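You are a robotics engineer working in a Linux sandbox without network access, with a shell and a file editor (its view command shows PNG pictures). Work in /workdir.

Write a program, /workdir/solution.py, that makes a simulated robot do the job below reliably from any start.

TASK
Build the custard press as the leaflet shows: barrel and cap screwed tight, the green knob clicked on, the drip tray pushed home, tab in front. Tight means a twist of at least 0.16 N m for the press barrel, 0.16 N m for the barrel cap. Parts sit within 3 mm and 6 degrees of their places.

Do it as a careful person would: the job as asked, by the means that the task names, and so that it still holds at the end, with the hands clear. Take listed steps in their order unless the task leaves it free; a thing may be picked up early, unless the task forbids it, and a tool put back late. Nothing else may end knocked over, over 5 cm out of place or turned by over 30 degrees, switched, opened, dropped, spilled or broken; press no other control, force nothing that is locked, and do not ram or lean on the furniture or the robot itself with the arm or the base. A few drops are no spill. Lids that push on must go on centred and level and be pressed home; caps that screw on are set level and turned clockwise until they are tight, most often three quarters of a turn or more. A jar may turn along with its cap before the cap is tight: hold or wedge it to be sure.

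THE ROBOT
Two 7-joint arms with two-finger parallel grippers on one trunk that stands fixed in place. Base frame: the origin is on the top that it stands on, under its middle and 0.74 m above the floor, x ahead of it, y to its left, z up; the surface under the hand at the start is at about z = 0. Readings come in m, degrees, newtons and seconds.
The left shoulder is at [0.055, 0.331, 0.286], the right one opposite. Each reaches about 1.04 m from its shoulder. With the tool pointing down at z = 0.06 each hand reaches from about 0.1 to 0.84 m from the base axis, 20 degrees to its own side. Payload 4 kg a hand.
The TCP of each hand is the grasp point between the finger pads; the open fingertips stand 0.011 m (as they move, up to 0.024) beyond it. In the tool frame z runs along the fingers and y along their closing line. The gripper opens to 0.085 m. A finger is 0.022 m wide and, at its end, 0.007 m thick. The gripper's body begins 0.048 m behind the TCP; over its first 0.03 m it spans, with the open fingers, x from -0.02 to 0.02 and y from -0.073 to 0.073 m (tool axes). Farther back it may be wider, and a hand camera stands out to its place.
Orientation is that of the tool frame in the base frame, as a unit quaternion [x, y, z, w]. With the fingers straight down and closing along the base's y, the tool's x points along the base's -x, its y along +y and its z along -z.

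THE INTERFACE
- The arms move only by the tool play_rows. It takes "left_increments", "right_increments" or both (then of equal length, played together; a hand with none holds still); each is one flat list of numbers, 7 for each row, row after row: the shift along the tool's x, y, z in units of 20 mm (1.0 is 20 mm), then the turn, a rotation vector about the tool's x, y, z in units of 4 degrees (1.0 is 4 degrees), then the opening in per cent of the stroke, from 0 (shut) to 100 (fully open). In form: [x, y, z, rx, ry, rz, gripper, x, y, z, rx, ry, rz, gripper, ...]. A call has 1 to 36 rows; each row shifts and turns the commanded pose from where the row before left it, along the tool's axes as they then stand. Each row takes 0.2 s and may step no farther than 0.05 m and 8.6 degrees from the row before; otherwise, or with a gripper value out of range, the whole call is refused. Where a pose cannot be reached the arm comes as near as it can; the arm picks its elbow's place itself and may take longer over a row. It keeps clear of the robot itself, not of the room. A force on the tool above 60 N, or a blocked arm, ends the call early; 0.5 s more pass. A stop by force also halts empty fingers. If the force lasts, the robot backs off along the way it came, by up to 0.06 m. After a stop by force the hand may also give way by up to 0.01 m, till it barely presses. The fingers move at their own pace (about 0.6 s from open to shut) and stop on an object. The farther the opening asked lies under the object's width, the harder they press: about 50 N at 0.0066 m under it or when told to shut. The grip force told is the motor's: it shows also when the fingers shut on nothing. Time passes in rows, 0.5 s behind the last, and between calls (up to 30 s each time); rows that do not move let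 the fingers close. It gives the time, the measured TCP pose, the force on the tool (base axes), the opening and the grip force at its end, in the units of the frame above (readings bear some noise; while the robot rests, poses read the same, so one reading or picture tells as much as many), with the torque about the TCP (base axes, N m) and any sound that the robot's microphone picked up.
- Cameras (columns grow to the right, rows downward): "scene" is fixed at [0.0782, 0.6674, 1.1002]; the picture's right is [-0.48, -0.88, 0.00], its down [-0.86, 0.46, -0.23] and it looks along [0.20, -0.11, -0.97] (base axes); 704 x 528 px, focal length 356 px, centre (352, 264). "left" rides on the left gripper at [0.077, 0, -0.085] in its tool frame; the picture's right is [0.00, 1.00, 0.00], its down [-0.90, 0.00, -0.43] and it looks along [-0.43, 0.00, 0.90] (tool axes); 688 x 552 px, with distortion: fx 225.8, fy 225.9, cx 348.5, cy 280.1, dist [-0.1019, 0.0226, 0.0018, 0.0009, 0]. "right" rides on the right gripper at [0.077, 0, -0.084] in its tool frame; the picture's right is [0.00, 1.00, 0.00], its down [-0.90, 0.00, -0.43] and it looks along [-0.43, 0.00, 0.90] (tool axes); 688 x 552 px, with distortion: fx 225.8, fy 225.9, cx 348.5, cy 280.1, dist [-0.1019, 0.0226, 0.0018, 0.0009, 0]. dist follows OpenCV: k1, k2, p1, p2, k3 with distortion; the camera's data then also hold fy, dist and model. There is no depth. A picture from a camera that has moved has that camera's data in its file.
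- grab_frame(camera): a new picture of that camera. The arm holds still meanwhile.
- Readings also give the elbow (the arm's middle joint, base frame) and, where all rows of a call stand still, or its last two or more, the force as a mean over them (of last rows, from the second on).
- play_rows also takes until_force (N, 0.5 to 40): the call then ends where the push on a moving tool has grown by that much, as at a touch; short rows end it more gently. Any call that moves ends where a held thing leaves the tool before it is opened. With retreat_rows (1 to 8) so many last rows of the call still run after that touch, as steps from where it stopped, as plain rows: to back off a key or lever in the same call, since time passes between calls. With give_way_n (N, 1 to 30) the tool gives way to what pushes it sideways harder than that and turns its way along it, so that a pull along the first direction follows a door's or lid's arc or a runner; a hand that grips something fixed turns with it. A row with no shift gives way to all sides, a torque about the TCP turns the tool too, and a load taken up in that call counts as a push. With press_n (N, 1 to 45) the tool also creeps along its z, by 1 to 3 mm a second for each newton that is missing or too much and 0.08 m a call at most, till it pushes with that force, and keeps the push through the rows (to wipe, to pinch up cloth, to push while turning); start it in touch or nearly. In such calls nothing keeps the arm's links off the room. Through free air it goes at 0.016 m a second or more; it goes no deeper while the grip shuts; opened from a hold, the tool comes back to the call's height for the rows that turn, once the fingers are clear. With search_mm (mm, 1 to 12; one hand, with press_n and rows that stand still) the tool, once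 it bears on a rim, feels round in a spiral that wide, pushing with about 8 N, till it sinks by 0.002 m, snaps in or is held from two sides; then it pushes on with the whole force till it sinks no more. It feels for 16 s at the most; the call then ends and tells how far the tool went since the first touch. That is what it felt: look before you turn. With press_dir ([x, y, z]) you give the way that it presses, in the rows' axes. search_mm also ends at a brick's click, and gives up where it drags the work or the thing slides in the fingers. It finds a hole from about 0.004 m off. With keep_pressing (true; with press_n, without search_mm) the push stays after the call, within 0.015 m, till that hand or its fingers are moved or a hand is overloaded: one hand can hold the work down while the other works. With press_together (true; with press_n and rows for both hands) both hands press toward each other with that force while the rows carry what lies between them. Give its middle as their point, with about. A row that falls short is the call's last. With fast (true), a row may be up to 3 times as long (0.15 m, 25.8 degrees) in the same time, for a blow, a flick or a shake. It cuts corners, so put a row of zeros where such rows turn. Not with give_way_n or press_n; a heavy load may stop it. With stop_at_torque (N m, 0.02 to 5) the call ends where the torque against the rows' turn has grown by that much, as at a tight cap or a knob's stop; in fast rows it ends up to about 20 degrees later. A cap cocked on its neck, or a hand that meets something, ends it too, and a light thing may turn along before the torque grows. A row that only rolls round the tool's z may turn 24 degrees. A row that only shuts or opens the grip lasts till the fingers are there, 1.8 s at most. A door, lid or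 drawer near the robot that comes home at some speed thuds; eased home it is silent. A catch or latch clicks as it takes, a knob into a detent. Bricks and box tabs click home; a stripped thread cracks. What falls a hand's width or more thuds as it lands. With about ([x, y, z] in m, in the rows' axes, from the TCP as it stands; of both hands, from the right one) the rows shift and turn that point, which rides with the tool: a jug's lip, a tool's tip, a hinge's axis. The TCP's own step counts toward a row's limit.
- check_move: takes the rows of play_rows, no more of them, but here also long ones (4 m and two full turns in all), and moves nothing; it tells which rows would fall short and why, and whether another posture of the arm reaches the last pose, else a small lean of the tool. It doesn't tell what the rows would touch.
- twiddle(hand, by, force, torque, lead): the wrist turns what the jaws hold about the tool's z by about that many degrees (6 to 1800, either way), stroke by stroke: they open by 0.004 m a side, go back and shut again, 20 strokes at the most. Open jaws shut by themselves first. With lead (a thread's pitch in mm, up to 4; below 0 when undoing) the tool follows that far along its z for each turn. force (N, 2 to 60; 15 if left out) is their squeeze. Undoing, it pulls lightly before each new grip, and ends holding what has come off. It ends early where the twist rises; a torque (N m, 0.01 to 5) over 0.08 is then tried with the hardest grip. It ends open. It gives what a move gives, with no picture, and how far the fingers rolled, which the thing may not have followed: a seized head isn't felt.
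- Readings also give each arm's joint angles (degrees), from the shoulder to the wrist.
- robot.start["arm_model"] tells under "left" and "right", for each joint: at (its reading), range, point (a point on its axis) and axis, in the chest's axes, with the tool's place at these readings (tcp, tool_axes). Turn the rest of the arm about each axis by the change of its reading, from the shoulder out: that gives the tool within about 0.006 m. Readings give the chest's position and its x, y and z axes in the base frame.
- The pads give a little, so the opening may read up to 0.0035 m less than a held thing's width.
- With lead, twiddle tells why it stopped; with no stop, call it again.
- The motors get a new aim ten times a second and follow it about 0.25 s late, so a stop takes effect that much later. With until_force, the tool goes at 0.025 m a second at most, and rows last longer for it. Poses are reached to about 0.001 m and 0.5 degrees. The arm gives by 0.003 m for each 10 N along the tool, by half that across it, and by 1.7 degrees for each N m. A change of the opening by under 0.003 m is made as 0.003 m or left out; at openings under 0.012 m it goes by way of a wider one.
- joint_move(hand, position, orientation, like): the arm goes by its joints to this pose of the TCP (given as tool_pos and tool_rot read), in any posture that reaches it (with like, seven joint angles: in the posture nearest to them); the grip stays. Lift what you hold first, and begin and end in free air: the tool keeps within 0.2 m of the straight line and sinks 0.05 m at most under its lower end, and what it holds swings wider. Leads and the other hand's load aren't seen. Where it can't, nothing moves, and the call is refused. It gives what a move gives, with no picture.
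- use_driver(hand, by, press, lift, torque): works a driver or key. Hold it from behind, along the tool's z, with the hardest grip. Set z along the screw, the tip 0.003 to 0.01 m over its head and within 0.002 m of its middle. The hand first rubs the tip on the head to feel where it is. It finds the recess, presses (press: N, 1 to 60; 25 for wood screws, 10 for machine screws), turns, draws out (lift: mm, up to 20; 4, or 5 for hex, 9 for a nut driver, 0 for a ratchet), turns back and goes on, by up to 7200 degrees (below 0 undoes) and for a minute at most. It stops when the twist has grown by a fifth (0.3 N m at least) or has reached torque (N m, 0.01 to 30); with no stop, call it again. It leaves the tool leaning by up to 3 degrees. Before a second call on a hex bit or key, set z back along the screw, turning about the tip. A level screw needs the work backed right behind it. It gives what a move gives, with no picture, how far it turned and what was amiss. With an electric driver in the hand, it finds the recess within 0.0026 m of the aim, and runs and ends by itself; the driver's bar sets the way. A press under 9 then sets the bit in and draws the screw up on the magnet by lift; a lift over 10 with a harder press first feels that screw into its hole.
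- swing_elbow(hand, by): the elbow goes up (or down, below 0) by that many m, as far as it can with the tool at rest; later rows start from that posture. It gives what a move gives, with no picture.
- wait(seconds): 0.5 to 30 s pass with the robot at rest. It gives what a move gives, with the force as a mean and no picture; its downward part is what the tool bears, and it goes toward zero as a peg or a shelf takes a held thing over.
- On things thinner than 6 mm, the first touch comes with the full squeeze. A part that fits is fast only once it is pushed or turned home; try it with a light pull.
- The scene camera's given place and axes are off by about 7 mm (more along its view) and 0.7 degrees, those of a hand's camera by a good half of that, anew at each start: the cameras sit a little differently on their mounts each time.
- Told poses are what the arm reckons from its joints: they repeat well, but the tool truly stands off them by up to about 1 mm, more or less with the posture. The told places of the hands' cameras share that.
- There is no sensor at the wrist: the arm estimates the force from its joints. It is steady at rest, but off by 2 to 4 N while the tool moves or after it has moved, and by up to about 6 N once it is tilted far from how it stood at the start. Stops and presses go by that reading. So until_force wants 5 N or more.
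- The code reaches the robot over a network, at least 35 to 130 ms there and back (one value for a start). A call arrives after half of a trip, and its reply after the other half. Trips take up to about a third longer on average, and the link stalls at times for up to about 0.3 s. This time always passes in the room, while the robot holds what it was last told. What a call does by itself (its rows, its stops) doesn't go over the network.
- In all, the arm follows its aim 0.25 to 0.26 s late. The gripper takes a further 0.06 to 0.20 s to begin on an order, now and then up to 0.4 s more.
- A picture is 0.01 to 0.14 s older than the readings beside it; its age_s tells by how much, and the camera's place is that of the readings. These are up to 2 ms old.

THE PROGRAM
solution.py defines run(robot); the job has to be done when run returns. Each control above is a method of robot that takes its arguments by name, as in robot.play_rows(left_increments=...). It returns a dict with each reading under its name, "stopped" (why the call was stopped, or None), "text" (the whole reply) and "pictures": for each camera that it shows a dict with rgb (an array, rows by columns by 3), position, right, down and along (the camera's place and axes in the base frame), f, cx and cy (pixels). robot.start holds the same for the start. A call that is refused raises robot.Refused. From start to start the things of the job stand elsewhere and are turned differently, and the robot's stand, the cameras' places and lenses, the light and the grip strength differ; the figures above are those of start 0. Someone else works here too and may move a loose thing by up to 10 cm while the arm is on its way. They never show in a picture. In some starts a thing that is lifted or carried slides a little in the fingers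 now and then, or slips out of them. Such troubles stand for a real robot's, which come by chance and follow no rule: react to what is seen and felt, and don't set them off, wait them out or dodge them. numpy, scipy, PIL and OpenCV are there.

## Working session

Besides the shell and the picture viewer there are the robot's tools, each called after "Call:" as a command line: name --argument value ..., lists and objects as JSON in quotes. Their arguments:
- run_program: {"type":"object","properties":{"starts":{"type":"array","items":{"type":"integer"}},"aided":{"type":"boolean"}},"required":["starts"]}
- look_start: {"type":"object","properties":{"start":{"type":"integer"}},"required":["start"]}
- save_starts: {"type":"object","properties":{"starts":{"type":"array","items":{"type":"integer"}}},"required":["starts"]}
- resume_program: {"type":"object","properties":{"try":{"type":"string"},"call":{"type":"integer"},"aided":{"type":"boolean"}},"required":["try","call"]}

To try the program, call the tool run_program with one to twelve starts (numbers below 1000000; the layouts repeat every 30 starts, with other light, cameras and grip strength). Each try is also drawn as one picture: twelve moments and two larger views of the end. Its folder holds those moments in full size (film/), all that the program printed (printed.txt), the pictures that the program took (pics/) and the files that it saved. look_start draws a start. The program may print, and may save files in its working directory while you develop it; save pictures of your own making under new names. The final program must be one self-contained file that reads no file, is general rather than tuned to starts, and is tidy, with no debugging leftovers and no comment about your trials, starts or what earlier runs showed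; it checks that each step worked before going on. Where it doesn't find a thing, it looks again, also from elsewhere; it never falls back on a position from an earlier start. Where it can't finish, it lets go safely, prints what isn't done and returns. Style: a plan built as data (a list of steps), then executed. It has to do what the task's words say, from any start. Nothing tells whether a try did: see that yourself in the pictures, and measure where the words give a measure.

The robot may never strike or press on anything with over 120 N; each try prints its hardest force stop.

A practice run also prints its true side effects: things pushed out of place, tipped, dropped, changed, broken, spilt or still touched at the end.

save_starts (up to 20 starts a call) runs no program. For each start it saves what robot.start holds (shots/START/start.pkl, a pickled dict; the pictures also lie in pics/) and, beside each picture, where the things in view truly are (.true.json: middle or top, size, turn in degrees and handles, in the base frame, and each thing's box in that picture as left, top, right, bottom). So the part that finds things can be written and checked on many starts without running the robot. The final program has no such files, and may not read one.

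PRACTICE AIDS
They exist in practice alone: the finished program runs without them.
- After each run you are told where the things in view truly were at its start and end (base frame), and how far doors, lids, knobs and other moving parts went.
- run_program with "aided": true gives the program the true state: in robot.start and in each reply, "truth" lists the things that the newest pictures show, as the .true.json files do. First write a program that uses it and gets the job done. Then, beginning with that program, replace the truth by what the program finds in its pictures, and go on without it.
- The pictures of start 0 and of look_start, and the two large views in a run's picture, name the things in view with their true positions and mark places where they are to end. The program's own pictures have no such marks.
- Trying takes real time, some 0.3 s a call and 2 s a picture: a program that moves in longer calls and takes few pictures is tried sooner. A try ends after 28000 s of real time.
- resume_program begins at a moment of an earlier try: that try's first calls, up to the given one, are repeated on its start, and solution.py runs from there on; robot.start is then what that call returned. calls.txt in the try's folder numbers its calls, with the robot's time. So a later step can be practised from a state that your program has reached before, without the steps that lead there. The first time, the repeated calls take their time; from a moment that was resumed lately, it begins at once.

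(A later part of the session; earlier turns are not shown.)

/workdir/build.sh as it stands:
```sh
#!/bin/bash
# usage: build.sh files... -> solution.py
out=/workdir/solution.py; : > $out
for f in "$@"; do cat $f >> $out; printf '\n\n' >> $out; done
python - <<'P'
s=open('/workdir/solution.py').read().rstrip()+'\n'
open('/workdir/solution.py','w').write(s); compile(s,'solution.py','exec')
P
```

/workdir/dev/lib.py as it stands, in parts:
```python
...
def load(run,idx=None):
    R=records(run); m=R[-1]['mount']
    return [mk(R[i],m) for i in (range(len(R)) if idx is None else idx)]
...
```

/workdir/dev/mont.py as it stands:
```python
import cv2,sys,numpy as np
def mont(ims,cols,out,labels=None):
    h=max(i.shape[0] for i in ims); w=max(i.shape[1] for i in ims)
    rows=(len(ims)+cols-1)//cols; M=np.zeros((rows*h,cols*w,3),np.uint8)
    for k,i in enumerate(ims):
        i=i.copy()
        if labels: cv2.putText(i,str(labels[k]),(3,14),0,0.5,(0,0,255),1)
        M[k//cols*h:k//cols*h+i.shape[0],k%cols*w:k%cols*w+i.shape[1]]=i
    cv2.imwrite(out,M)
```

Call:
run_program --starts '[151,152,155,157,160,163,165,168,170,173,175,177]' --aided false

```text
start 151: the program ran to its end; ended at 1042 s after 557 calls; force stops 0; side effects: none; picture: runs/043_start151/film.png
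truly, at the start (base frame, m): press stand middle [0.245, 0.473, 0.037], turned 0.0 degrees; steel nozzle middle [0.152, 0.702, 0.018], turned -46.0 degrees; blue nozzle middle [0.085, 0.565, 0.018], turned -93.0 degrees; seal ring middle [0.235, 0.715, 0.046], turned 90.0 degrees; press piston middle [0.337, 0.208, 0.062], turned 59.0 degrees; portion collar middle [0.378, 0.453, 0.01], turned -115.0 degrees; drip tray middle [0.244, 0.325, 0.018], turned -94.0 degrees; press barrel middle [0.141, 0.214, 0.048], turned 88.0 degrees; barrel cap middle [0.373, 0.629, 0.009], turned -161.0 degrees; palm knob middle [0.338, 0.746, 0.016], turned 88.0 degrees; lifting knob middle [0.32, -0.02, 0.018], turned 90.0 degrees; short sleeve middle [0.255, 0.023, 0.015], turned 90.0 degrees; long sleeve middle [0.255, -0.04, 0.03], turned 90.0 degrees; brown egg middle [0.314, -0.116, 0.036], turned 90.0 degrees; brown egg middle [0.246, -0.116, 0.036], turned 90.0 degrees; egg holder middle [0.28, -0.15, 0.011], turned -90.0 degrees
truly, at the end (base frame, m): press stand middle [0.243, 0.472, 0.037], turned -3.0 degrees; blue nozzle middle [0.304, 0.494, 0.059], turned -105.0 degrees; press piston middle [0.218, 0.499, 0.15], turned -174.0 degrees; portion collar middle [0.218, 0.498, 0.18], turned -118.0 degrees; drip tray middle [0.216, 0.492, 0.03], turned -3.0 degrees; press barrel middle [0.218, 0.498, 0.114], turned 106.0 degrees; barrel cap middle [0.218, 0.498, 0.161], turned -167.0 degrees; palm knob middle [0.218, 0.499, 0.214], turned 84.0 degrees; short sleeve middle [0.255, 0.023, 0.015], turned 90.0 degrees; long sleeve middle [0.255, -0.04, 0.03], turned 90.0 degrees; lifting knob middle [0.32, -0.02, 0.018], turned 90.0 degrees; brown egg middle [0.246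, -0.116, 0.036], turned 90.0 degrees
truly, parts that move: pink snack box right inner wall turns from 90 (shut) to 0 (open) degrees: 0 at the start, 0 to 0 on the way, 0 at the end; pink snack box right outer wall turns from 90 (shut) to 0 (open) degrees: -0 at the start, -0 to -0 on the way, -0 at the end; pink snack box right wall top turns from 90 (shut) to 0 (open) degrees: 0 at the start, 0 to 0 on the way, 0 at the end
The custard press is built.

start 152: the program ran to its end; ended at 1276 s after 666 calls; force stops 0; side effects: none; picture: runs/043_start152/film.png
truly, at the start (base frame, m): press stand middle [0.329, 0.243, 0.037], turned 141.0 degrees; steel nozzle middle [0.572, 0.224, 0.018], turned -56.0 degrees; blue nozzle middle [0.376, 0.584, 0.018], turned -59.0 degrees; seal ring middle [0.47, 0.413, 0.046], turned 45.0 degrees; press piston middle [0.103, 0.029, 0.062], turned -112.0 degrees; portion collar middle [0.385, 0.098, 0.01], turned -135.0 degrees; drip tray middle [0.179, 0.148, 0.018], turned -31.0 degrees; press barrel middle [0.27, 0.078, 0.048], turned 46.0 degrees; barrel cap middle [0.49, 0.287, 0.009], turned 31.0 degrees; palm knob middle [0.608, 0.365, 0.016], turned 72.0 degrees; custard press leaflet middle [0.484, -0.068, 0.133], turned -130.0 degrees; nozzle holder middle [0.47, 0.413, 0.023], turned -135.0 degrees; fried spring roll middle [0.591, 0.668, 0.012], turned -51.0 degrees; small cracker sandwich middle [0.672, 0.587, 0.011], turned -130.0 degrees; custard pot middle [0.739, 0.52, 0.015], turned -135.0 degrees; pink snack box right inner wall middle [0.709, 0.705, 0.001], turned to 0.0 degrees (shut 90.0, open 0.0)
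truly, at the end (base frame, m): press stand middle [0.329, 0.243, 0.037], turned 140.0 degrees; blue nozzle middle [0.268, 0.262, 0.059], turned -76.0 degrees; press piston middle [0.335, 0.206, 0.15], turned 138.0 degrees; portion collar middle [0.334, 0.206, 0.18], turned 6.0 degrees; drip tray middle [0.338, 0.212, 0.03], turned 140.0 degrees; press barrel middle [0.334, 0.207, 0.114], turned -64.0 degrees; barrel cap middle [0.334, 0.207, 0.161], turned -53.0 degrees; palm knob middle [0.335, 0.206, 0.214], turned -38.0 degrees; brown egg middle [-0.072, -0.233, 0.036], turned 45.0 degrees; brown egg middle [-0.12, -0.281, 0.036], turned 45.0 degrees; brown egg middle [-0.12, -0.185, 0.036], turned 45.0 degrees; brown egg middle [-0.168, -0.233, 0.036], turned 45.0 degrees; egg holder middle [-0.12, -0.233, 0.011], turned -135.0 degrees; long sleeve middle [-0.06, -0.138, 0.03], turned 45.0 degrees; lifting knob middle [0.0, -0.17, 0.018], turned 45.0 degrees; short sleeve middle [-0.016, -0.093, 0.015], turned 45.0 degrees
truly, parts that move: pink snack box right inner wall turns from 90 (shut) to 0 (open) degrees: 0 at the start, 0 to 0 on the way, 0 at the end
Trouble: the barrel is not as it was in the fingers.
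Trouble: stopped (left hand): the held thing left the tool; the commanded pose is now the measured one.
Trouble: stopped (left hand): the held thing left the tool; the commanded pose is now the measured one.
The custard press is built.

start 155: the program ran to its end; ended at 1079 s after 560 calls; force stops 0; side effects: none; picture: runs/043_start155/film.png
truly, at the start (base frame, m): press stand middle [0.406, 0.182, 0.037], turned -40.0 degrees; steel nozzle middle [0.281, 0.38, 0.018], turned 15.0 degrees; blue nozzle middle [0.212, 0.288, 0.018], turned -16.0 degrees; seal ring middle [0.399, 0.482, 0.046], turned 73.0 degrees; press piston middle [0.064, 0.21, 0.062], turned -44.0 degrees; portion collar middle [0.276, 0.111, 0.01], turned -143.0 degrees; drip tray middle [0.194, 0.141, 0.018], turned -139.0 degrees; press barrel middle [0.241, 0.059, 0.048], turned 43.0 degrees; barrel cap middle [0.568, 0.248, 0.009], turned 18.0 degrees; palm knob middle [0.512, 0.394, 0.016], turned 165.0 degrees; custard press leaflet middle [0.634, 0.073, 0.133], turned -131.0 degrees; nozzle holder middle [0.399, 0.482, 0.023], turned -107.0 degrees; fried spring roll middle [0.59, 0.668, 0.012], turned -51.0 degrees; small cracker sandwich middle [0.672, 0.587, 0.011], turned -130.0 degrees
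truly, at the end (base frame, m): press stand middle [0.404, 0.183, 0.037], turned -44.0 degrees; blue nozzle middle [0.464, 0.161, 0.059], turned -127.0 degrees; press piston middle [0.402, 0.22, 0.15], turned -87.0 degrees; portion collar middle [0.402, 0.22, 0.18], turned -88.0 degrees; drip tray middle [0.397, 0.215, 0.03], turned -44.0 degrees; press barrel middle [0.402, 0.22, 0.114], turned 70.0 degrees; barrel cap middle [0.402, 0.22, 0.161], turned 3.0 degrees; palm knob middle [0.402, 0.22, 0.214], turned 121.0 degrees; brown egg middle [-0.072, -0.233, 0.036], turned 45.0 degrees; brown egg middle [-0.12, -0.281, 0.036], turned 45.0 degrees; brown egg middle [-0.12, -0.185, 0.036], turned 45.0 degrees; brown egg middle [-0.168, -0.233, 0.036], turned 45.0 degrees; egg holder middle [-0.12, -0.233, 0.011], turned -135.0 degrees; long sleeve middle [-0.06, -0.138, 0.03], turned 45.0 degrees; lifting knob middle [0.0, -0.17, 0.018], turned 45.0 degrees; short sleeve middle [-0.016, -0.093, 0.015], turned 45.0 degrees
truly, parts that move: pink snack box right inner wall turns from 90 (shut) to 0 (open) degrees: 0 at the start, 0 to 0 on the way, 0 at the end
Trouble: the barrel cap is no longer where it was.
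The custard press is built.

start 157: the program ran to its end; ended at 1463 s after 797 calls; force stops 0; side effects: none; picture: runs/043_start157/film.png
truly, at the start (base frame, m): press stand middle [0.343, 0.32, 0.037], turned -90.0 degrees; steel nozzle middle [0.027, 0.437, 0.018], turned 131.0 degrees; blue nozzle middle [0.342, 0.551, 0.018], turned -103.0 degrees; seal ring middle [0.169, 0.495, 0.046], turned 89.0 degrees; press piston middle [0.242, 0.043, 0.062], turned -93.0 degrees; portion collar middle [0.159, 0.334, 0.01], turned -126.0 degrees; drip tray middle [0.185, 0.24, 0.018], turned -91.0 degrees; press barrel middle [0.297, 0.17, 0.048], turned 122.0 degrees; barrel cap middle [0.259, 0.483, 0.009], turned 103.0 degrees; palm knob middle [0.258, 0.642, 0.016], turned -26.0 degrees; lifting knob middle [0.27, -0.17, 0.018], turned 90.0 degrees; short sleeve middle [0.205, -0.127, 0.015], turned 90.0 degrees; custard press leaflet middle [0.559, 0.351, 0.133], turned -88.0 degrees; long sleeve middle [0.205, -0.19, 0.03], turned 90.0 degrees; custard pot middle [0.305, 0.84, 0.015], turned -90.0 degrees; brown egg middle [0.264, -0.266, 0.036], turned 90.0 degrees
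truly, at the end (base frame, m): press stand middle [0.344, 0.321, 0.037], turned -90.0 degrees; blue nozzle middle [0.369, 0.262, 0.059], turned -32.0 degrees; press piston middle [0.369, 0.347, 0.15], turned 89.0 degrees; portion collar middle [0.369, 0.347, 0.18], turned -156.0 degrees; drip tray middle [0.362, 0.347, 0.03], turned -90.0 degrees; press barrel middle [0.369, 0.348, 0.114], turned 174.0 degrees; barrel cap middle [0.369, 0.348, 0.161], turned 13.0 degrees; palm knob middle [0.369, 0.347, 0.214], turned -110.0 degrees; nozzle holder middle [0.169, 0.495, 0.023], turned -92.0 degrees; brown egg middle [0.196, -0.266, 0.036], turned 90.0 degrees
truly, parts that move: pink snack box right inner wall turns from 90 (shut) to 0 (open) degrees: 0 at the start, 0 to 0 on the way, 0 at the end; pink snack box right wall top turns from 90 (shut) to 0 (open) degrees: 0 at the start, 0 to 0 on the way, 0 at the end
Trouble: stopped (left hand): the held thing left the tool; the commanded pose is now the measured one.
Trouble: stopped (left hand): the held thing left the tool; the commanded pose is now the measured one.
Trouble: stopped in row 4 (left hand): the held thing left the tool; the commanded pose is now the measured one.
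The custard press is built.

start 160: the program ran to its end; ended at 1173 s after 569 calls; force stops 0; side effects: none; picture: runs/043_start160/film.png
truly, at the start (base frame, m): press stand middle [0.365, 0.186, 0.037], turned 144.0 degrees; steel nozzle middle [0.316, 0.517, 0.018], turned -58.0 degrees; blue nozzle middle [0.661, 0.374, 0.018], turned -109.0 degrees; seal ring middle [0.436, 0.448, 0.046], turned 67.0 degrees; press piston middle [0.286, 0.329, 0.062], turned -53.0 degrees; portion collar middle [0.223, -0.056, 0.01], turned -70.0 degrees; drip tray middle [0.133, 0.226, 0.018], turned -113.0 degrees; press barrel middle [0.192, 0.07, 0.048], turned 59.0 degrees; barrel cap middle [0.564, 0.216, 0.009], turned 45.0 degrees; palm knob middle [0.509, 0.324, 0.016], turned 39.0 degrees; custard press leaflet middle [0.511, -0.072, 0.133], turned -138.0 degrees; nozzle holder middle [0.436, 0.448, 0.023], turned -113.0 degrees; fried spring roll middle [0.591, 0.668, 0.012], turned -51.0 degrees
truly, at the end (base frame, m): press stand middle [0.366, 0.187, 0.037], turned 142.0 degrees; blue nozzle middle [0.304, 0.203, 0.059], turned -106.0 degrees; press piston middle [0.372, 0.151, 0.15], turned 89.0 degrees; portion collar middle [0.372, 0.151, 0.18], turned 71.0 degrees; drip tray middle [0.376, 0.156, 0.03], turned 142.0 degrees; press barrel middle [0.372, 0.151, 0.114], turned 92.0 degrees; barrel cap middle [0.372, 0.151, 0.161], turned -132.0 degrees; palm knob middle [0.372, 0.151, 0.214], turned -48.0 degrees; brown egg middle [-0.072, -0.233, 0.036], turned 45.0 degrees; brown egg middle [-0.12, -0.281, 0.036], turned 45.0 degrees; brown egg middle [-0.12, -0.185, 0.036], turned 45.0 degrees; brown egg middle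 [-0.168, -0.233, 0.036], turned 45.0 degrees; egg holder middle [-0.12, -0.233, 0.011], turned -135.0 degrees; long sleeve middle [-0.06, -0.138, 0.03], turned 45.0 degrees; lifting knob middle [0.0, -0.17, 0.018], turned 45.0 degrees; short sleeve middle [-0.016, -0.093, 0.015], turned 45.0 degrees
Trouble: the steel nozzle is not between the fingers.
The custard press is built.

start 163: the program ran to its end; ended at 1134 s after 601 calls; force stops 0; side effects: none; picture: runs/043_start163/film.png
truly, at the start (base frame, m): press stand middle [0.368, 0.185, 0.037], turned -129.0 degrees; steel nozzle middle [0.365, 0.491, 0.018], turned 32.0 degrees; blue nozzle middle [0.249, 0.332, 0.018], turned -56.0 degrees; seal ring middle [0.472, 0.433, 0.046], turned 48.0 degrees; press piston middle [0.196, 0.242, 0.062], turned 156.0 degrees; portion collar middle [0.145, -0.058, 0.01], turned 76.0 degrees; drip tray middle [0.271, 0.026, 0.018], turned -138.0 degrees; press barrel middle [0.157, 0.067, 0.048], turned 60.0 degrees; barrel cap middle [0.543, 0.229, 0.009], turned 113.0 degrees; palm knob middle [0.612, 0.371, 0.016], turned 29.0 degrees; custard press leaflet middle [0.564, -0.006, 0.133], turned -141.0 degrees; nozzle holder middle [0.472, 0.433, 0.023], turned -132.0 degrees; fried spring roll middle [0.591, 0.668, 0.012], turned -51.0 degrees; small cracker sandwich middle [0.672, 0.587, 0.011], turned -130.0 degrees
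truly, at the end (base frame, m): press stand middle [0.368, 0.186, 0.037], turned -129.0 degrees; blue nozzle middle [0.35, 0.123, 0.059], turned 175.0 degrees; press piston middle [0.405, 0.191, 0.15], turned -112.0 degrees; portion collar middle [0.405, 0.191, 0.18], turned -53.0 degrees; drip tray middle [0.4, 0.196, 0.03], turned -129.0 degrees; press barrel middle [0.404, 0.191, 0.114], turned 102.0 degrees; barrel cap middle [0.404, 0.191, 0.161], turned 81.0 degrees; palm knob middle [0.405, 0.191, 0.214], turned 13.0 degrees; brown egg middle [-0.072, -0.233, 0.036], turned 45.0 degrees; brown egg middle [-0.12, -0.281, 0.036], turned 45.0 degrees; brown egg middle [-0.12, -0.185, 0.036], turned 45.0 degrees; brown egg middle [-0.168, -0.233, 0.036], turned 45.0 degrees; egg holder middle [-0.12, -0.233, 0.011], turned -135.0 degrees; long sleeve middle [-0.06, -0.138, 0.03], turned 45.0 degrees; lifting knob middle [0.0, -0.17, 0.018], turned 45.0 degrees; short sleeve middle [-0.016, -0.093, 0.015], turned 45.0 degrees
Trouble: stopped in row 8 (left hand): the held thing left the tool; the commanded pose is now the measured one.
Trouble: the knob is not between the fingers.
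The custard press is built.

start 165: the program ran to its end; ended at 1039 s after 570 calls; force stops 0; side effects: none; picture: runs/043_start165/film.png
truly, at the start (base frame, m): press stand middle [0.369, 0.201, 0.037], turned 132.0 degrees; steel nozzle middle [0.548, 0.254, 0.018], turned 168.0 degrees; blue nozzle middle [0.289, 0.34, 0.018], turned -178.0 degrees; seal ring middle [0.456, 0.453, 0.046], turned 43.0 degrees; press piston middle [0.167, -0.099, 0.062], turned 159.0 degrees; portion collar middle [0.151, 0.191, 0.01], turned -140.0 degrees; drip tray middle [0.249, 0.058, 0.018], turned -142.0 degrees; press barrel middle [0.184, 0.127, 0.048], turned 47.0 degrees; barrel cap middle [0.475, 0.333, 0.009], turned 24.0 degrees; palm knob middle [0.577, 0.353, 0.016], turned 10.0 degrees; nozzle holder middle [0.456, 0.453, 0.023], turned -137.0 degrees; custard press leaflet middle [0.548, -0.025, 0.133], turned -136.0 degrees; fried spring roll middle [0.591, 0.668, 0.012], turned -51.0 degrees; small cracker sandwich middle [0.672, 0.587, 0.011], turned -130.0 degrees; custard pot middle [0.739, 0.52, 0.015], turned -135.0 degrees
truly, at the end (base frame, m): press stand middle [0.369, 0.201, 0.037], turned 130.0 degrees; blue nozzle middle [0.311, 0.229, 0.059], turned 112.0 degrees; press piston middle [0.368, 0.164, 0.15], turned 50.0 degrees; portion collar middle [0.368, 0.164, 0.18], turned -68.0 degrees; drip tray middle [0.373, 0.167, 0.03], turned 131.0 degrees; press barrel middle [0.368, 0.164, 0.114], turned -12.0 degrees; barrel cap middle [0.368, 0.164, 0.161], turned 152.0 degrees; palm knob middle [0.368, 0.164, 0.214], turned -120.0 degrees; brown egg middle [-0.072, -0.233, 0.036], turned 45.0 degrees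; brown egg middle [-0.12, -0.281, 0.036], turned 45.0 degrees; brown egg middle [-0.12, -0.185, 0.036], turned 45.0 degrees; brown egg middle [-0.168, -0.233, 0.036], turned 45.0 degrees; egg holder middle [-0.12, -0.233, 0.011], turned -135.0 degrees; long sleeve middle [-0.06, -0.138, 0.03], turned 45.0 degrees; lifting knob middle [0.0, -0.17, 0.018], turned 45.0 degrees; short sleeve middle [-0.016, -0.093, 0.015], turned 45.0 degrees
truly, parts that move: pink snack box right inner wall turns from 90 (shut) to 0 (open) degrees: 0 at the start, 0 to 0 on the way, 0 at the end; pink snack box right wall top turns from 90 (shut) to 0 (open) degrees: 0 at the start, 0 to 0 on the way, 0 at the end
Trouble: the collar is not between the fingers.
The custard press is built.

start 168: the program ran to its end; ended at 1045 s after 525 calls; force stops 0; side effects: none; picture: runs/043_start168/film.png
truly, at the start (base frame, m): press stand middle [0.365, 0.191, 0.037], turned -149.0 degrees; steel nozzle middle [0.429, 0.542, 0.016], turned -56.0 degrees; blue nozzle middle [0.628, 0.297, 0.018], turned 172.0 degrees; seal ring middle [0.365, 0.471, 0.046], turned 13.0 degrees; press piston middle [0.099, -0.033, 0.062], turned -29.0 degrees; portion collar middle [0.137, 0.168, 0.01], turned 47.0 degrees; drip tray middle [0.221, 0.29, 0.018], turned -152.0 degrees; press barrel middle [0.088, 0.073, 0.048], turned 76.0 degrees; barrel cap middle [0.498, 0.31, 0.009], turned 59.0 degrees; palm knob middle [0.563, 0.256, 0.016], turned 115.0 degrees; nozzle holder middle [0.365, 0.471, 0.023], turned -167.0 degrees; fried spring roll middle [0.591, 0.668, 0.012], turned -51.0 degrees; custard press leaflet middle [0.665, 0.079, 0.133], turned -137.0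 degrees; small cracker sandwich middle [0.672, 0.587, 0.011], turned -130.0 degrees; custard pot middle [0.739, 0.52, 0.015], turned -135.0 degrees; pink snack box right inner wall middle [0.709, 0.705, 0.001], turned to 0.0 degrees (shut 90.0, open 0.0)
truly, at the end (base frame, m): press stand middle [0.365, 0.192, 0.037], turned -150.0 degrees; blue nozzle middle [0.327, 0.141, 0.059], turned 50.0 degrees; press piston middle [0.401, 0.183, 0.15], turned -139.0 degrees; portion collar middle [0.401, 0.183, 0.18], turned -23.0 degrees; drip tray middle [0.398, 0.19, 0.03], turned -150.0 degrees; press barrel middle [0.401, 0.184, 0.114], turned 86.0 degrees; barrel cap middle [0.401, 0.184, 0.161], turned -52.0 degrees; palm knob middle [0.401, 0.183, 0.214], turned 5.0 degrees; brown egg middle [-0.072, -0.233, 0.036], turned 45.0 degrees; brown egg middle [-0.12, -0.281, 0.036], turned 45.0 degrees; brown egg middle [-0.12, -0.185, 0.036], turned 45.0 degrees; brown egg middle [-0.168, -0.233, 0.036], turned 45.0 degrees; egg holder middle [-0.12, -0.233, 0.011], turned -135.0 degrees; long sleeve middle [-0.06, -0.138, 0.03], turned 45.0 degrees; lifting knob middle [0.0, -0.17, 0.018], turned 45.0 degrees; short sleeve middle [-0.016, -0.093, 0.015], turned 45.0 degrees
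truly, parts that move: pink snack box right inner wall turns from 90 (shut) to 0 (open) degrees: 0 at the start, 0 to 0 on the way, 0 at the end
The custard press is built.

start 170: the program ran to its end; ended at 1218 s after 673 calls; force stops 0; side effects: none; picture: runs/043_start170/film.png
truly, at the start (base frame, m): press stand middle [0.41, 0.386, 0.037], turned 110.0 degrees; steel nozzle middle [0.418, 0.685, 0.018], turned -52.0 degrees; blue nozzle middle [0.164, 0.346, 0.018], turned -21.0 degrees; seal ring middle [0.231, 0.627, 0.046], turned 96.0 degrees; press piston middle [0.467, 0.22, 0.062], turned 0.0 degrees; portion collar middle [0.245, 0.409, 0.01], turned -160.0 degrees; drip tray middle [0.18, 0.238, 0.018], turned -108.0 degrees; press barrel middle [0.322, 0.143, 0.048], turned 88.0 degrees; barrel cap middle [0.382, 0.559, 0.009], turned 72.0 degrees; palm knob middle [0.331, 0.664, 0.016], turned 126.0 degrees; lifting knob middle [0.32, -0.12, 0.018], turned 90.0 degrees; short sleeve middle [0.255, -0.077, 0.015], turned 90.0 degrees; long sleeve middle [0.255, -0.14, 0.03], turned 90.0 degrees; brown egg middle [0.314, -0.216, 0.036], turned 90.0 degrees; brown egg middle [0.246, -0.216, 0.036], turned 90.0 degrees; nozzle holder middle [0.231, 0.627, 0.023], turned -84.0 degrees
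truly, at the end (base frame, m): press stand middle [0.412, 0.386, 0.037], turned 103.0 degrees; blue nozzle middle [0.373, 0.438, 0.059], turned -67.0 degrees; press piston middle [0.395, 0.354, 0.15], turned -86.0 degrees; portion collar middle [0.395, 0.353, 0.18], turned 63.0 degrees; drip tray middle [0.401, 0.355, 0.03], turned 104.0 degrees; press barrel middle [0.394, 0.354, 0.114], turned -158.0 degrees; barrel cap middle [0.394, 0.354, 0.161], turned 177.0 degrees; palm knob middle [0.395, 0.354, 0.214], turned 88.0 degrees; nozzle holder middle [0.231, 0.629, 0.023], turned -84.0 degrees
truly, parts that move: pink snack box right inner wall turns from 90 (shut) to 0 (open) degrees: 0 at the start, 0 to 0 on the way, 0 at the end; pink snack box right wall top turns from 90 (shut) to 0 (open) degrees: 0 at the start, 0 to 0 on the way, 0 at the end
Trouble: the drip tray does not go in.
Trouble: the arm fell short.
Trouble: stopped (left hand): the held thing left the tool; the commanded pose is now the measured one.
The custard press is built.

start 173: the program ran to its end; ended at 1258 s after 696 calls; force stops 0; side effects: none; picture: runs/043_start173/film.png
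truly, at the start (base frame, m): press stand middle [0.439, 0.132, 0.037], turned -139.0 degrees; steel nozzle middle [0.253, 0.363, 0.018], turned -116.0 degrees; blue nozzle middle [0.369, 0.264, 0.018], turned 79.0 degrees; seal ring middle [0.46, 0.41, 0.046], turned 45.0 degrees; press piston middle [0.211, 0.224, 0.062], turned 14.0 degrees; portion collar middle [0.147, 0.253, 0.01], turned 123.0 degrees; drip tray middle [0.26, 0.095, 0.018], turned -140.0 degrees; press barrel middle [0.062, 0.118, 0.028], turned 29.0 degrees; barrel cap middle [0.551, 0.291, 0.009], turned 40.0 degrees; palm knob middle [0.583, 0.382, 0.016], turned -51.0 degrees; fried spring roll middle [0.591, 0.668, 0.012], turned -51.0 degrees; nozzle holder middle [0.46, 0.41, 0.023], turned -135.0 degrees; custard press leaflet middle [0.615, 0.026, 0.133], turned -134.0 degrees; small cracker sandwich middle [0.672, 0.587, 0.011], turned -130.0 degrees; custard pot middle [0.739, 0.52, 0.015], turned -135.0 degrees; pink snack box right inner wall middle [0.709, 0.705, 0.001], turned to 0.0 degrees (shut 90.0, open 0.0)
truly, at the end (base frame, m): press stand middle [0.439, 0.132, 0.037], turned -139.0 degrees; blue nozzle middle [0.41, 0.075, 0.059], turned 79.0 degrees; press piston middle [0.476, 0.131, 0.15], turned -108.0 degrees; portion collar middle [0.114, 0.305, 0.01], turned -164.0 degrees; drip tray middle [0.472, 0.136, 0.03], turned -139.0 degrees; press barrel middle [0.476, 0.131, 0.114], turned -28.0 degrees; barrel cap middle [0.476, 0.131, 0.161], turned -37.0 degrees; palm knob middle [0.583, 0.382, 0.016], turned -51.0 degrees; brown egg middle [-0.072, -0.233, 0.036], turned 45.0 degrees; brown egg middle [-0.12, -0.281, 0.036], turned 45.0 degrees; brown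 egg middle [-0.12, -0.185, 0.036], turned 45.0 degrees; brown egg middle [-0.168, -0.233, 0.036], turned 45.0 degrees; egg holder middle [-0.12, -0.233, 0.011], turned -135.0 degrees; long sleeve middle [-0.06, -0.138, 0.03], turned 45.0 degrees; lifting knob middle [0.0, -0.17, 0.018], turned 45.0 degrees; short sleeve middle [-0.016, -0.093, 0.015], turned 45.0 degrees
truly, parts that move: pink snack box right inner wall turns from 90 (shut) to 0 (open) degrees: 0 at the start, 0 to 0 on the way, 0 at the end; pink snack box right wall top turns from 90 (shut) to 0 (open) degrees: 0 at the start, 0 to 0 on the way, 0 at the end
Trouble: stopped in row 4 (left hand): the held thing left the tool; the commanded pose is now the measured one.
Trouble: stopped (left hand): the held thing left the tool; the commanded pose is now the measured one.
Trouble: the barrel is not between the fingers.
Trouble: the arm fell short.
Trouble: the arm fell short.
Trouble: the arm fell short.
Trouble: the arm fell short.
Trouble: the arm fell short.
Trouble: the arm fell short.
Not done: collar on the rod; knob clicked on.

start 175: the program ran to its end; ended at 1261 s after 679 calls; force stops 0; side effects: none; picture: runs/043_start175/film.png
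truly, at the start (base frame, m): press stand middle [0.44, 0.547, 0.037], turned 91.0 degrees; steel nozzle middle [0.308, 0.679, 0.018], turned 169.0 degrees; blue nozzle middle [0.314, 0.602, 0.018], turned 61.0 degrees; seal ring middle [0.16, 0.76, 0.046], turned 77.0 degrees; press piston middle [0.182, 0.343, 0.062], turned -165.0 degrees; portion collar middle [0.322, 0.533, 0.01], turned 135.0 degrees; drip tray middle [0.226, 0.481, 0.018], turned 78.0 degrees; press barrel middle [0.309, 0.343, 0.028], turned 161.0 degrees; barrel cap middle [0.375, 0.768, 0.009], turned 70.0 degrees; palm knob middle [0.371, 0.89, 0.016], turned 56.0 degrees; brown egg middle [0.314, -0.016, 0.036], turned 90.0 degrees; brown egg middle [0.314, -0.084, 0.036], turned 90.0 degrees; lifting knob middle [0.32, 0.08, 0.018], turned 90.0 degrees; brown egg middle [0.246, -0.016, 0.036], turned 90.0 degrees; nozzle holder middle [0.16, 0.76, 0.023], turned -103.0 degrees; long sleeve middle [0.255, 0.06, 0.03], turned 90.0 degrees
truly, at the end (base frame, m): press stand middle [0.443, 0.545, 0.037], turned 83.0 degrees; blue nozzle middle [0.424, 0.605, 0.059], turned 116.0 degrees; press piston middle [0.416, 0.521, 0.15], turned -78.0 degrees; portion collar middle [0.415, 0.521, 0.18], turned 18.0 degrees; drip tray middle [0.422, 0.52, 0.03], turned 83.0 degrees; press barrel middle [0.415, 0.521, 0.114], turned 0.0 degrees; barrel cap middle [0.415, 0.521, 0.161], turned 156.0 degrees; palm knob middle [0.416, 0.521, 0.214], turned -46.0 degrees; long sleeve middle [0.255, 0.06, 0.03], turned 90.0 degrees; short sleeve middle [0.255, 0.123, 0.015], turned 90.0 degrees; lifting knob middle [0.32, 0.08, 0.018], turned 90.0 degrees; brown egg middle [0.246, -0.016, 0.036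], turned 90.0 degrees; brown egg middle [0.314, -0.016, 0.036], turned 90.0 degrees; egg holder middle [0.28, -0.05, 0.011], turned -90.0 degrees; brown egg middle [0.246, -0.084, 0.036], turned 90.0 degrees; brown egg middle [0.314, -0.084, 0.036], turned 90.0 degrees
truly, parts that move: pink snack box right outer wall turns from 90 (shut) to 0 (open) degrees: -0 at the start, -0 to -0 on the way, -0 at the end; pink snack box right back ear turns from 90 (shut) to 0 (open) degrees: 0 at the start, 0 to 0 on the way, 0 at the end; pink snack box right inner wall turns from 90 (shut) to 0 (open) degrees: 0 at the start, 0 to 0 on the way, 0 at the end; pink snack box right wall top turns from 90 (shut) to 0 (open) degrees: 0 at the start, 0 to 0 on the way, 0 at the end; pink snack box right lid wing turns from 90 (shut) to 0 (open) degrees: 0 at the start, 0 to 0 on the way, 0 at the end
Trouble: the stand is not where it was.
Trouble: stopped (left hand): the held thing left the tool; the commanded pose is now the measured one.
Trouble: the collar is not between the fingers.
The custard press is built.

start 177: the program ran to its end; ended at 1019 s after 512 calls; force stops 0; side effects: none; picture: runs/043_start177/film.png
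truly, at the start (base frame, m): press stand middle [0.336, 0.217, 0.037], turned -134.0 degrees; steel nozzle middle [0.399, 0.54, 0.016], turned 9.0 degrees; blue nozzle middle [0.458, 0.147, 0.018], turned -132.0 degrees; seal ring middle [0.317, 0.457, 0.046], turned 14.0 degrees; press piston middle [0.415, 0.063, 0.062], turned -13.0 degrees; portion collar middle [0.155, 0.043, 0.01], turned -98.0 degrees; drip tray middle [0.196, 0.3, 0.018], turned -160.0 degrees; press barrel middle [0.078, 0.078, 0.048], turned 56.0 degrees; barrel cap middle [0.525, 0.263, 0.009], turned 55.0 degrees; palm knob middle [0.482, 0.426, 0.016], turned 54.0 degrees; custard press leaflet middle [0.541, -0.053, 0.133], turned -135.0 degrees; nozzle holder middle [0.316, 0.457, 0.023], turned -166.0 degrees; fried spring roll middle [0.591, 0.668, 0.012], turned -51.0 degrees; small cracker sandwich middle [0.672, 0.587, 0.011], turned -130.0 degrees; custard pot middle [0.739, 0.52, 0.015], turned -135.0 degrees; pink snack box right inner wall middle [0.709, 0.705, 0.001], turned to 0.0 degrees (shut 90.0, open 0.0)
truly, at the end (base frame, m): press stand middle [0.336, 0.217, 0.037], turned -134.0 degrees; blue nozzle middle [0.313, 0.157, 0.059], turned 164.0 degrees; press piston middle [0.373, 0.218, 0.15], turned -117.0 degrees; portion collar middle [0.373, 0.218, 0.18], turned -13.0 degrees; drip tray middle [0.369, 0.224, 0.03], turned -134.0 degrees; press barrel middle [0.373, 0.219, 0.114], turned 62.0 degrees; barrel cap middle [0.373, 0.219, 0.161], turned -50.0 degrees; palm knob middle [0.373, 0.218, 0.214], turned -50.0 degrees; brown egg middle [-0.072, -0.233, 0.036], turned 45.0 degrees; brown egg middle [-0.12, -0.281, 0.036], turned 45.0 degrees; brown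 egg middle [-0.12, -0.185, 0.036], turned 45.0 degrees; brown egg middle [-0.168, -0.233, 0.036], turned 45.0 degrees; egg holder middle [-0.12, -0.233, 0.011], turned -135.0 degrees; long sleeve middle [-0.06, -0.138, 0.03], turned 45.0 degrees; lifting knob middle [0.0, -0.17, 0.018], turned 45.0 degrees; short sleeve middle [-0.016, -0.093, 0.015], turned 45.0 degrees
truly, parts that move: pink snack box right inner wall turns from 90 (shut) to 0 (open) degrees: 0 at the start, 0 to 0 on the way, 0 at the end
The custard press is built.
```

```bash
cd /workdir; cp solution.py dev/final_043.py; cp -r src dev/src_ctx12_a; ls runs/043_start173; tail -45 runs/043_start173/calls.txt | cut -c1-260
```

```text
calls.txt
film
film.png
pics
printed.txt
solution.py
652 1201.2 s play_rows
653 1202.0 s play_rows
654 1203.0 s play_rows
655 1203.0 s grab_frame
656 1204.1 s play_rows
657 1204.9 s play_rows
658 1207.0 s wait
659 1207.8 s play_rows
660 1208.6 s play_rows
661 1209.8 s play_rows
662 1211.7 s play_rows
663 1213.4 s play_rows
664 1215.2 s joint_move
665 1216.0 s play_rows
666 1216.1 s grab_frame
667 1217.0 s play_rows
668 1219.0 s joint_move
669 1221.7 s joint_move
670 1222.5 s play_rows
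671 1222.5 s grab_frame
672 1227.1 s play_rows
673 1229.0 s joint_move
674 1230.9 s joint_move
675 1232.5 s play_rows
676 1232.6 s grab_frame
677 1233.5 s play_rows
678 1236.6 s play_rows
679 1236.7 s grab_frame
680 1237.6 s play_rows
681 1238.4 s play_rows
682 1239.2 s play_rows
683 1240.2 s play_rows
684 1240.2 s grab_frame
685 1241.2 s play_rows
686 1241.9 s play_rows
687 1244.0 s wait
688 1244.8 s play_rows
689 1245.6 s play_rows
690 1247.0 s play_rows
691 1249.0 s play_rows
692 1250.6 s play_rows
693 1252.9 s joint_move
694 1255.2 s joint_move
695 1257.4 s joint_move
696 1258.2 s play_rows
```

View /workdir/runs/043_start173/film.png

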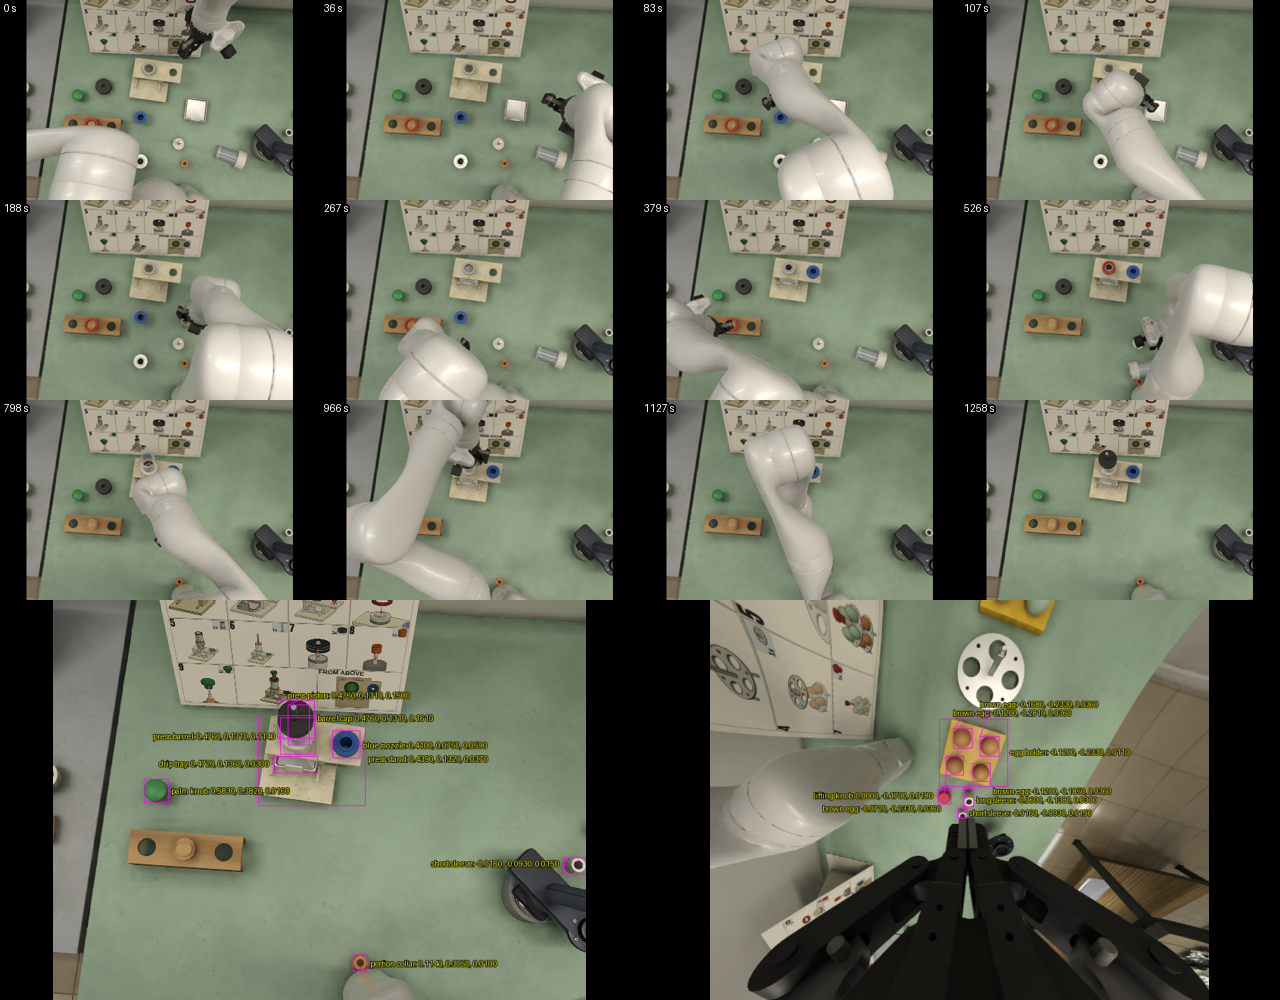

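```bash
cd /workdir; cat dev/x8.py; cat dev/pm.py; ls runs/043_start173/pics | tail -30; cat runs/043_start173/printed.txt; grep -n "wait" runs/043_start173/calls.txt
```

```text
_MODEL = {'left': {'at': [-82.14, 5.1, 8.55, 96.36, -0.83, 78.56, -89.16], 'range': [[-175.0, 175.0], [-126.0, 126.0], [-175.0, 175.0], [2.0, 145.0], [-175.0, 175.0], [-117.0, 117.0], [-175.0, 175.0]], 'point': [[0.06, 0.33, -0.1283], [0.0547, 0.3307, 0.0], [0.0509, 0.3501, 0.2096], [0.0598, 0.3688, 0.419], [0.0633, 0.5731, 0.3777], [0.062, 0.6769, 0.3568], [0.0623, 0.677, 0.1893]], 'axis': [[0.0, 0.0, -1.0], [-0.9906, 0.1367, 0.0], [0.0122, 0.0881, 0.996], [-0.9998, -0.0116, 0.0132], [-0.014, 0.9801, -0.1978], [-0.9999, -0.0145, -0.0009], [0.0009, 0.0005, -1.0]], 'slides': [False, False, False, False, False, False, False], 'tcp': [0.0625, 0.6771, 0.0473], 'tool_axes': [[-1.0, 0.0001, -0.0009], [0.0001, 1.0, 0.0005], [0.0009, 0.0005, -1.0]]}, 'right': {'at': [56.44, 27.23, 7.42, 64.59, -3.4, 88.35, 130.29], 'range': [[-175.0, 175.0], [-126.0, 126.0], [-175.0, 175.0], [2.0, 145.0], [-175.0, 175.0], [-117.0, 117.0], [-175.0, 175.0]], 'point': [[0.06, -0.33, -0.1283], [0.0645, -0.333, 0.0], [0.123, -0.2563, 0.1871], [0.1714, -0.172, 0.3738], [0.3012, -0.0089, 0.3675], [0.3695, 0.072, 0.3645], [0.3694, 0.0722, 0.197]], 'axis': [[0.0, 0.0, 1.0], [-0.8333, 0.5529, 0.0], [-0.253, -0.3813, -0.8892], [-0.7628, 0.6439, -0.0591], [-0.646, -0.7628, 0.0283], [-0.7631, 0.6463, 0.0001], [-0.0002, -0.0004, 1.0]], 'slides': [False, False, False, False, False, False, False], 'tcp': [0.3694, 0.0723, 0.055], 'tool_axes': [[-1.0, -0.0005, -0.0002], [-0.0005, 1.0, 0.0004], [0.0002, 0.0004, -1.0]]}}
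def run(robot):
    robot.start.setdefault("arm_model", {k: {a: np.array(b) for a, b in v.items()} for k, v in _MODEL.items()})
    w = Assembler(robot); _S['w'] = w
    for st in PLAN[:8]: w.seated[st.part] = frame(np.multiply(st.seat, MM))
    w.note(STAND, shift(0.4263, 0.5546) @ turn(Z, -105))
    views = w.survey()
    field = w.calibrate(fit(STAND, w.poses[STAND], views, w.solids(STAND), reaches=(6, 4, 3, 2, 1.5), mount_play=MOUNT_PLAY), views)
    for part in (LEAFLET, HOLDER): w.note(part, w.sightings(part, field)[0].pose)
    w.planner.clutter = Clutter(field, w.solids())
    close = w.observe(carry(w.poses[STAND], STAND.shape.middle), STAND, count=4)
    field = w.calibrate(fit(STAND, w.poses[STAND], close + views, w.solids(STAND), mount_play=MOUNT_PLAY), views)
    w.lost[KNOB] = np.array([0.45, 0.6, 0])
    w.planner.clutter = Clutter(field, w.solids() + [(KNOB.shape, shift(0.503, 0.566))])
    print(persist(w, w.assemble, PLAN[8])); w.withdraw()
# pm.py run n n n ... [-s scale]: montage of saved pictures
import sys,cv2,json; sys.path.insert(0,'/workdir/dev')
from mont import mont
a=sys.argv[1:]; sc=0.6
if '-s' in a: i=a.index('-s'); sc=float(a[i+1]); del a[i:i+2]
run=a[0]; ims=[];labs=[]
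for n in a[1:]:
    f=f'/workdir/runs/{run}/pics/{int(n):03d}_left'
    ims.append(cv2.resize(cv2.imread(f+'.png'),None,fx=sc,fy=sc,interpolation=cv2.INTER_AREA)); p=json.load(open(f+'.json'))['position']; labs.append(f'{n} {p[0]:.2f},{p[1]:.2f},{p[2]:.2f}')
mont(ims,min(len(ims),int(1700/(688*sc))),'/workdir/v/a.png',labs)
660_left.json
660_left.png
665_left.json
665_left.png
670_left.json
670_left.png
673_left.json
673_left.png
678_left.json
678_left.png
689_left.json
689_left.png
694_left.json
694_left.png
700_left.json
700_left.png
703_left.json
703_left.png
708_left.json
708_left.png
719_left.json
719_left.png
724_left.json
724_left.png
729_left.json
729_left.png
732_left.json
732_left.png
737_left.json
737_left.png
Trouble: stopped in row 4 (left hand): the held thing left the tool; the commanded pose is now the measured one.
Trouble: stopped (left hand): the held thing left the tool; the commanded pose is now the measured one.
Trouble: the barrel is not between the fingers.
Trouble: the arm fell short.
Trouble: the arm fell short.
Trouble: the arm fell short.
Trouble: the arm fell short.
Trouble: the arm fell short.
Trouble: the arm fell short.
Not done: collar on the rod; knob clicked on.
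90:90 168.5 s wait
325:325 494.5 s wait
542:542 1060.3 s wait
570:570 1094.3 s wait
599:599 1131.8 s wait
629:629 1169.4 s wait
658:658 1207.0 s wait
687:687 1244.0 s wait
```

```bash
cd /workdir; cat dev/trace.py; cat b.sh
```

```text
# dev tracing: wraps methods, logs to log.txt, dumps view meta
import resource, os, time, pickle, functools
np.set_printoptions(precision=1, suppress=True, linewidth=200)
cv2.setNumThreads(1)
_J = open('joints.txt', 'w', buffering=1); _F = open('log.txt', 'w', buffering=1); _S = dict(n=0, d=0, w=None, pics=0, last=None)
def _log(*a):
    w = _S['w']; print('[%d p%d %.0fs c%.0f]' % (_S['n'], _S['pics'], w.link.readings['time'] if w else 0, time.process_time()), ' ' * _S['d'], *a, file=_F)
def _rel(T):
    w = _S['w']; U = inv(w.poses[STAND]) @ T if STAND in w.poses else T
    return '%s tilt %.1f' % (U[:3, 3] * 1000, angle(U[:3, 2], Z))
def _ab(p, T): return '%s tilt %.1f yaw %.0f' % (T[:3, 3] * 1000, angle(T[:3, 2], Z), heading(T[:3, 0]))
def _wrap(cls, name, after=None, before=None, quiet=False):
    f = getattr(cls, name)
    @functools.wraps(f)
    def g(self, *a, **k):
        if isinstance(self, Worker): _S['w'] = self
        tag = ' '.join(x.name if isinstance(x, Part) else x.part.name if hasattr(x, 'way') else '' for x in a).strip()
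        pre = before(self, *a, **k) if before else None
        if not quiet: _log(name, tag); _S['d'] += 1
        try: r = f(self, *a, **k)
        except Trouble as e:
            if not quiet or after: _log('!!', name, e)
            raise
        finally:
            if not quiet: _S['d'] -= 1
        if after:
            t = after(self, r, pre, *a, **k)
            if t: _log(name, tag, '->', t)
        return r
    setattr(cls, name, g)
_call = Link.call
def _counted(self, control, **k):
    _S['n'] += 1
    try: r = _call(self, control, **k)
    except self.robot.Refused as e: _log('!! REFUSED', control, e, np.array(k.get('like', []))); raise
    if control != 'grab_frame':
        print(_S['n'], control, np.round(r['left_joint angles']).astype(int), np.array(r['left_tool_pos']) * 1000, 'w %.1f' % (r['left_gripper_width'] * 1000), 'F', np.array(r['left_ft_force']), np.round(r['right_joint angles']).astype(int) if _S['n'] < 4 else '', file=_J)
        t = [l for l in r['text'].split('\n') if l and not l.startswith(('left_', 'right_', 'chest', 'time', 'left joints', 'hardest press', 'stops so far'))]
        if t: _log('  .', control, {a: b for a, b in k.items() if 'incr' not in a and a not in ('press_dir', 'position', 'orientation', 'like', 'hand')}, t, 'F', np.array(r['left_ft_force']))
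    return r
Link.call = _counted
_fit = fit
_FITS = []
def fit(part, *a, **k):
    r = _fit(part, *a, **k); _FITS.append((part, r)); del _FITS[:-60]; return r
_meta = open('views.pkl', 'wb')
def _look(s, v, pre):
    _S['pics'] += 1
    pickle.dump(dict(n=_S['n'], pic={**s.link.readings['pictures']['left'], 'rgb': cv2.imencode('.png', v.rgb)[1]}, tool=v.tool, width=v.width, table=v.table, mount=s.mount,
                     poses={p.name: T for p, T in s.poses.items()}, seated=[p.name for p in s.seated], load=s.load and (s.load[0].name, s.load[1]), truth=s.link.readings.get('truth')), _meta); _meta.flush()
_wrap(Worker, 'look', _look, quiet=True)
for n in ('take_stock', 'survey', 'find', 'refresh'): _wrap(Worker, n)
for n in ('assemble', 'pick', 'set_down', 'push_home', 'centre_ring', 'screw_tight', 'click_on', 'recover', 'press_from_above', 'dislodge', 'make_room'): _wrap(Assembler, n)
_wrap(Worker, 'calibrate', lambda s, r, p, st, v: 'q %.2f mount %s %s stand %s' % (st.quality, s.mount[:3, 3] * 1000, rotation_between(inv(s.arm.pose) @ camera_pose(s.link.readings['pictures']['left']), s.mount) * 10, _ab(STAND, st.pose)), quiet=True)
_wrap(Worker, 'sightings', lambda s, r, p, part, f: ' | '.join('%.2f %s' % (x.quality, _ab(part, x.pose)) for x in r[:2]) + ' next ' + str([round(float(x.quality), 2) for x in r[2:5]]), quiet=True)
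_wrap(Worker, 'locate', lambda s, r, p, part, *a: '%s %s' % (r, _ab(part, s.poses[part]) if r else ''), quiet=True)
_wrap(Worker, 'confirm', lambda s, r, p, part, v, **k: '%s q %.2f moved %s' % (r, max(_FITS[-1][1].quality, 0), (s.poses[part] - p)[:2, 3] * 1000) if not r or _FITS[-1][1].quality < 0.5 or norm((s.poses[part] - p)[:2, 3]) > 0.0009 else None, lambda s, part, v, **k: s.poses[part], quiet=True)
_TN = {'stand':'press stand','piston':'press piston','collar':'portion collar','barrel':'press barrel','knob':'palm knob'}
def _true(part):
    t = _S['w'].link.readings.get('truth') or []
    t = t.get('things', []) if isinstance(t, dict) else t
    return next((x for x in t if x['name'] == _TN.get(part.name, part.name)), None)
def _insp(s, r, p, v):
    part = s.load[0]; T = s.load[1]; t = _true(part)
    d = '%s p%.1f' % ((carry(T, part.shape.middle) - carry(p, part.shape.middle)) * 1000, rotation_between(np.eye(4), T @ inv(p))[1])
    err = '' if not t else 'ERR %s tilt %s' % ((carry(T, part.shape.middle) - carry(inv(v.tool), t['centre'])) * 1000, t['tilt'])
    return 'q %s took %s at %s %s' % (' '.join('%.2f' % x[1].quality for x in _FITS[1:3]), d, _rel(v.tool @ T), err)
def _pre(s, v): _FITS.clear(); return s.load[1]
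_wrap(Assembler, 'inspect', _insp, _pre, quiet=True)
_wrap(Assembler, 'grasp', lambda s, r, p, part, t: 'cost %.1f lean %.0f/%.0f w %.1f held %s' % (t.cost, angle(t.pick[:3, 2], -Z), angle(t.grip.pose[:3, 2], -Z), s.arm.width * 1000, s.load[1][:3, 3] * 1000), quiet=True)
_wrap(Assembler, 'insert', lambda s, r, p, st: _rel(s.arm.pose @ s.load[1]))
_wrap(Arm, 'press', lambda s, r, p, *a, **k: _rel(s.pose @ _S['w'].load[1]) if _S['w'].load else None, quiet=True)
_wrap(Planner, 'shove', lambda s, r, p, part: r and 'cost %.1f from %s by %s lean %.0f' % (r.cost, r.start[:3, 3] * 1000, (r.end - r.start)[:3, 3] * 1000, angle(r.start[:3, 2], -Z)), quiet=True)
_chk = Assembler.check
def _check(s, step):
    try: _chk(s, step)
    finally: _log('check', step.part.name, *['q %.2f %s' % (x.quality, _rel(x.pose)) for _, x in _FITS[-2:]], 'MB', resource.getrusage(0).ru_maxrss // 1024)
Assembler.check = _check
#!/bin/bash
cd /workdir; ./build.sh src/[1-8]0*.py dev/trace.py
```

```bash
cd /workdir; sed -n '515,548p' runs/043_start173/calls.txt | tr '\n' ';'; echo; python dev/pm.py 043_start173 719 724 729 732 737 -s 0.8; python - <<'E'
import json
for n in (729,732,737):
    d=json.load(open(f'/workdir/runs/043_start173/pics/{n}_left.json')); print(n,{k:d[k] for k in ('position','along','right')})
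E
```

```text
515 1023.3 s play_rows;516 1028.1 s joint_move;517 1028.9 s play_rows;518 1029.0 s grab_frame;519 1030.3 s play_rows;520 1032.8 s joint_move;521 1033.6 s play_rows;522 1033.7 s grab_frame;523 1034.5 s play_rows;524 1036.4 s joint_move;525 1038.8 s joint_move;526 1039.6 s play_rows;527 1039.9 s grab_frame;528 1044.8 s play_rows;529 1046.7 s joint_move;530 1048.3 s play_rows;531 1048.4 s grab_frame;532 1049.3 s play_rows;533 1052.5 s play_rows;534 1052.5 s grab_frame;535 1053.4 s play_rows;536 1054.2 s play_rows;537 1055.1 s play_rows;538 1056.3 s play_rows;539 1056.3 s grab_frame;540 1057.5 s play_rows;541 1058.2 s play_rows;542 1060.3 s wait;543 1061.2 s play_rows;544 1061.9 s play_rows;545 1062.7 s play_rows;546 1063.7 s play_rows;547 1065.9 s play_rows;548 1067.5 s play_rows;
729 {'position': [0.2705, 0.2482, 0.0746], 'along': [-0.8862, 0.3238, -0.3316], 'right': [-0.343, -0.9394, -0.0004]}
732 {'position': [0.2311, 0.2623, 0.0323], 'along': [-0.886, 0.3236, -0.3321], 'right': [-0.3429, -0.9394, -0.0003]}
737 {'position': [0.2285, 0.2626, 0.0327], 'along': [-0.8857, 0.3237, -0.3327], 'right': [-0.3431, -0.9394, -0.0006]}
```

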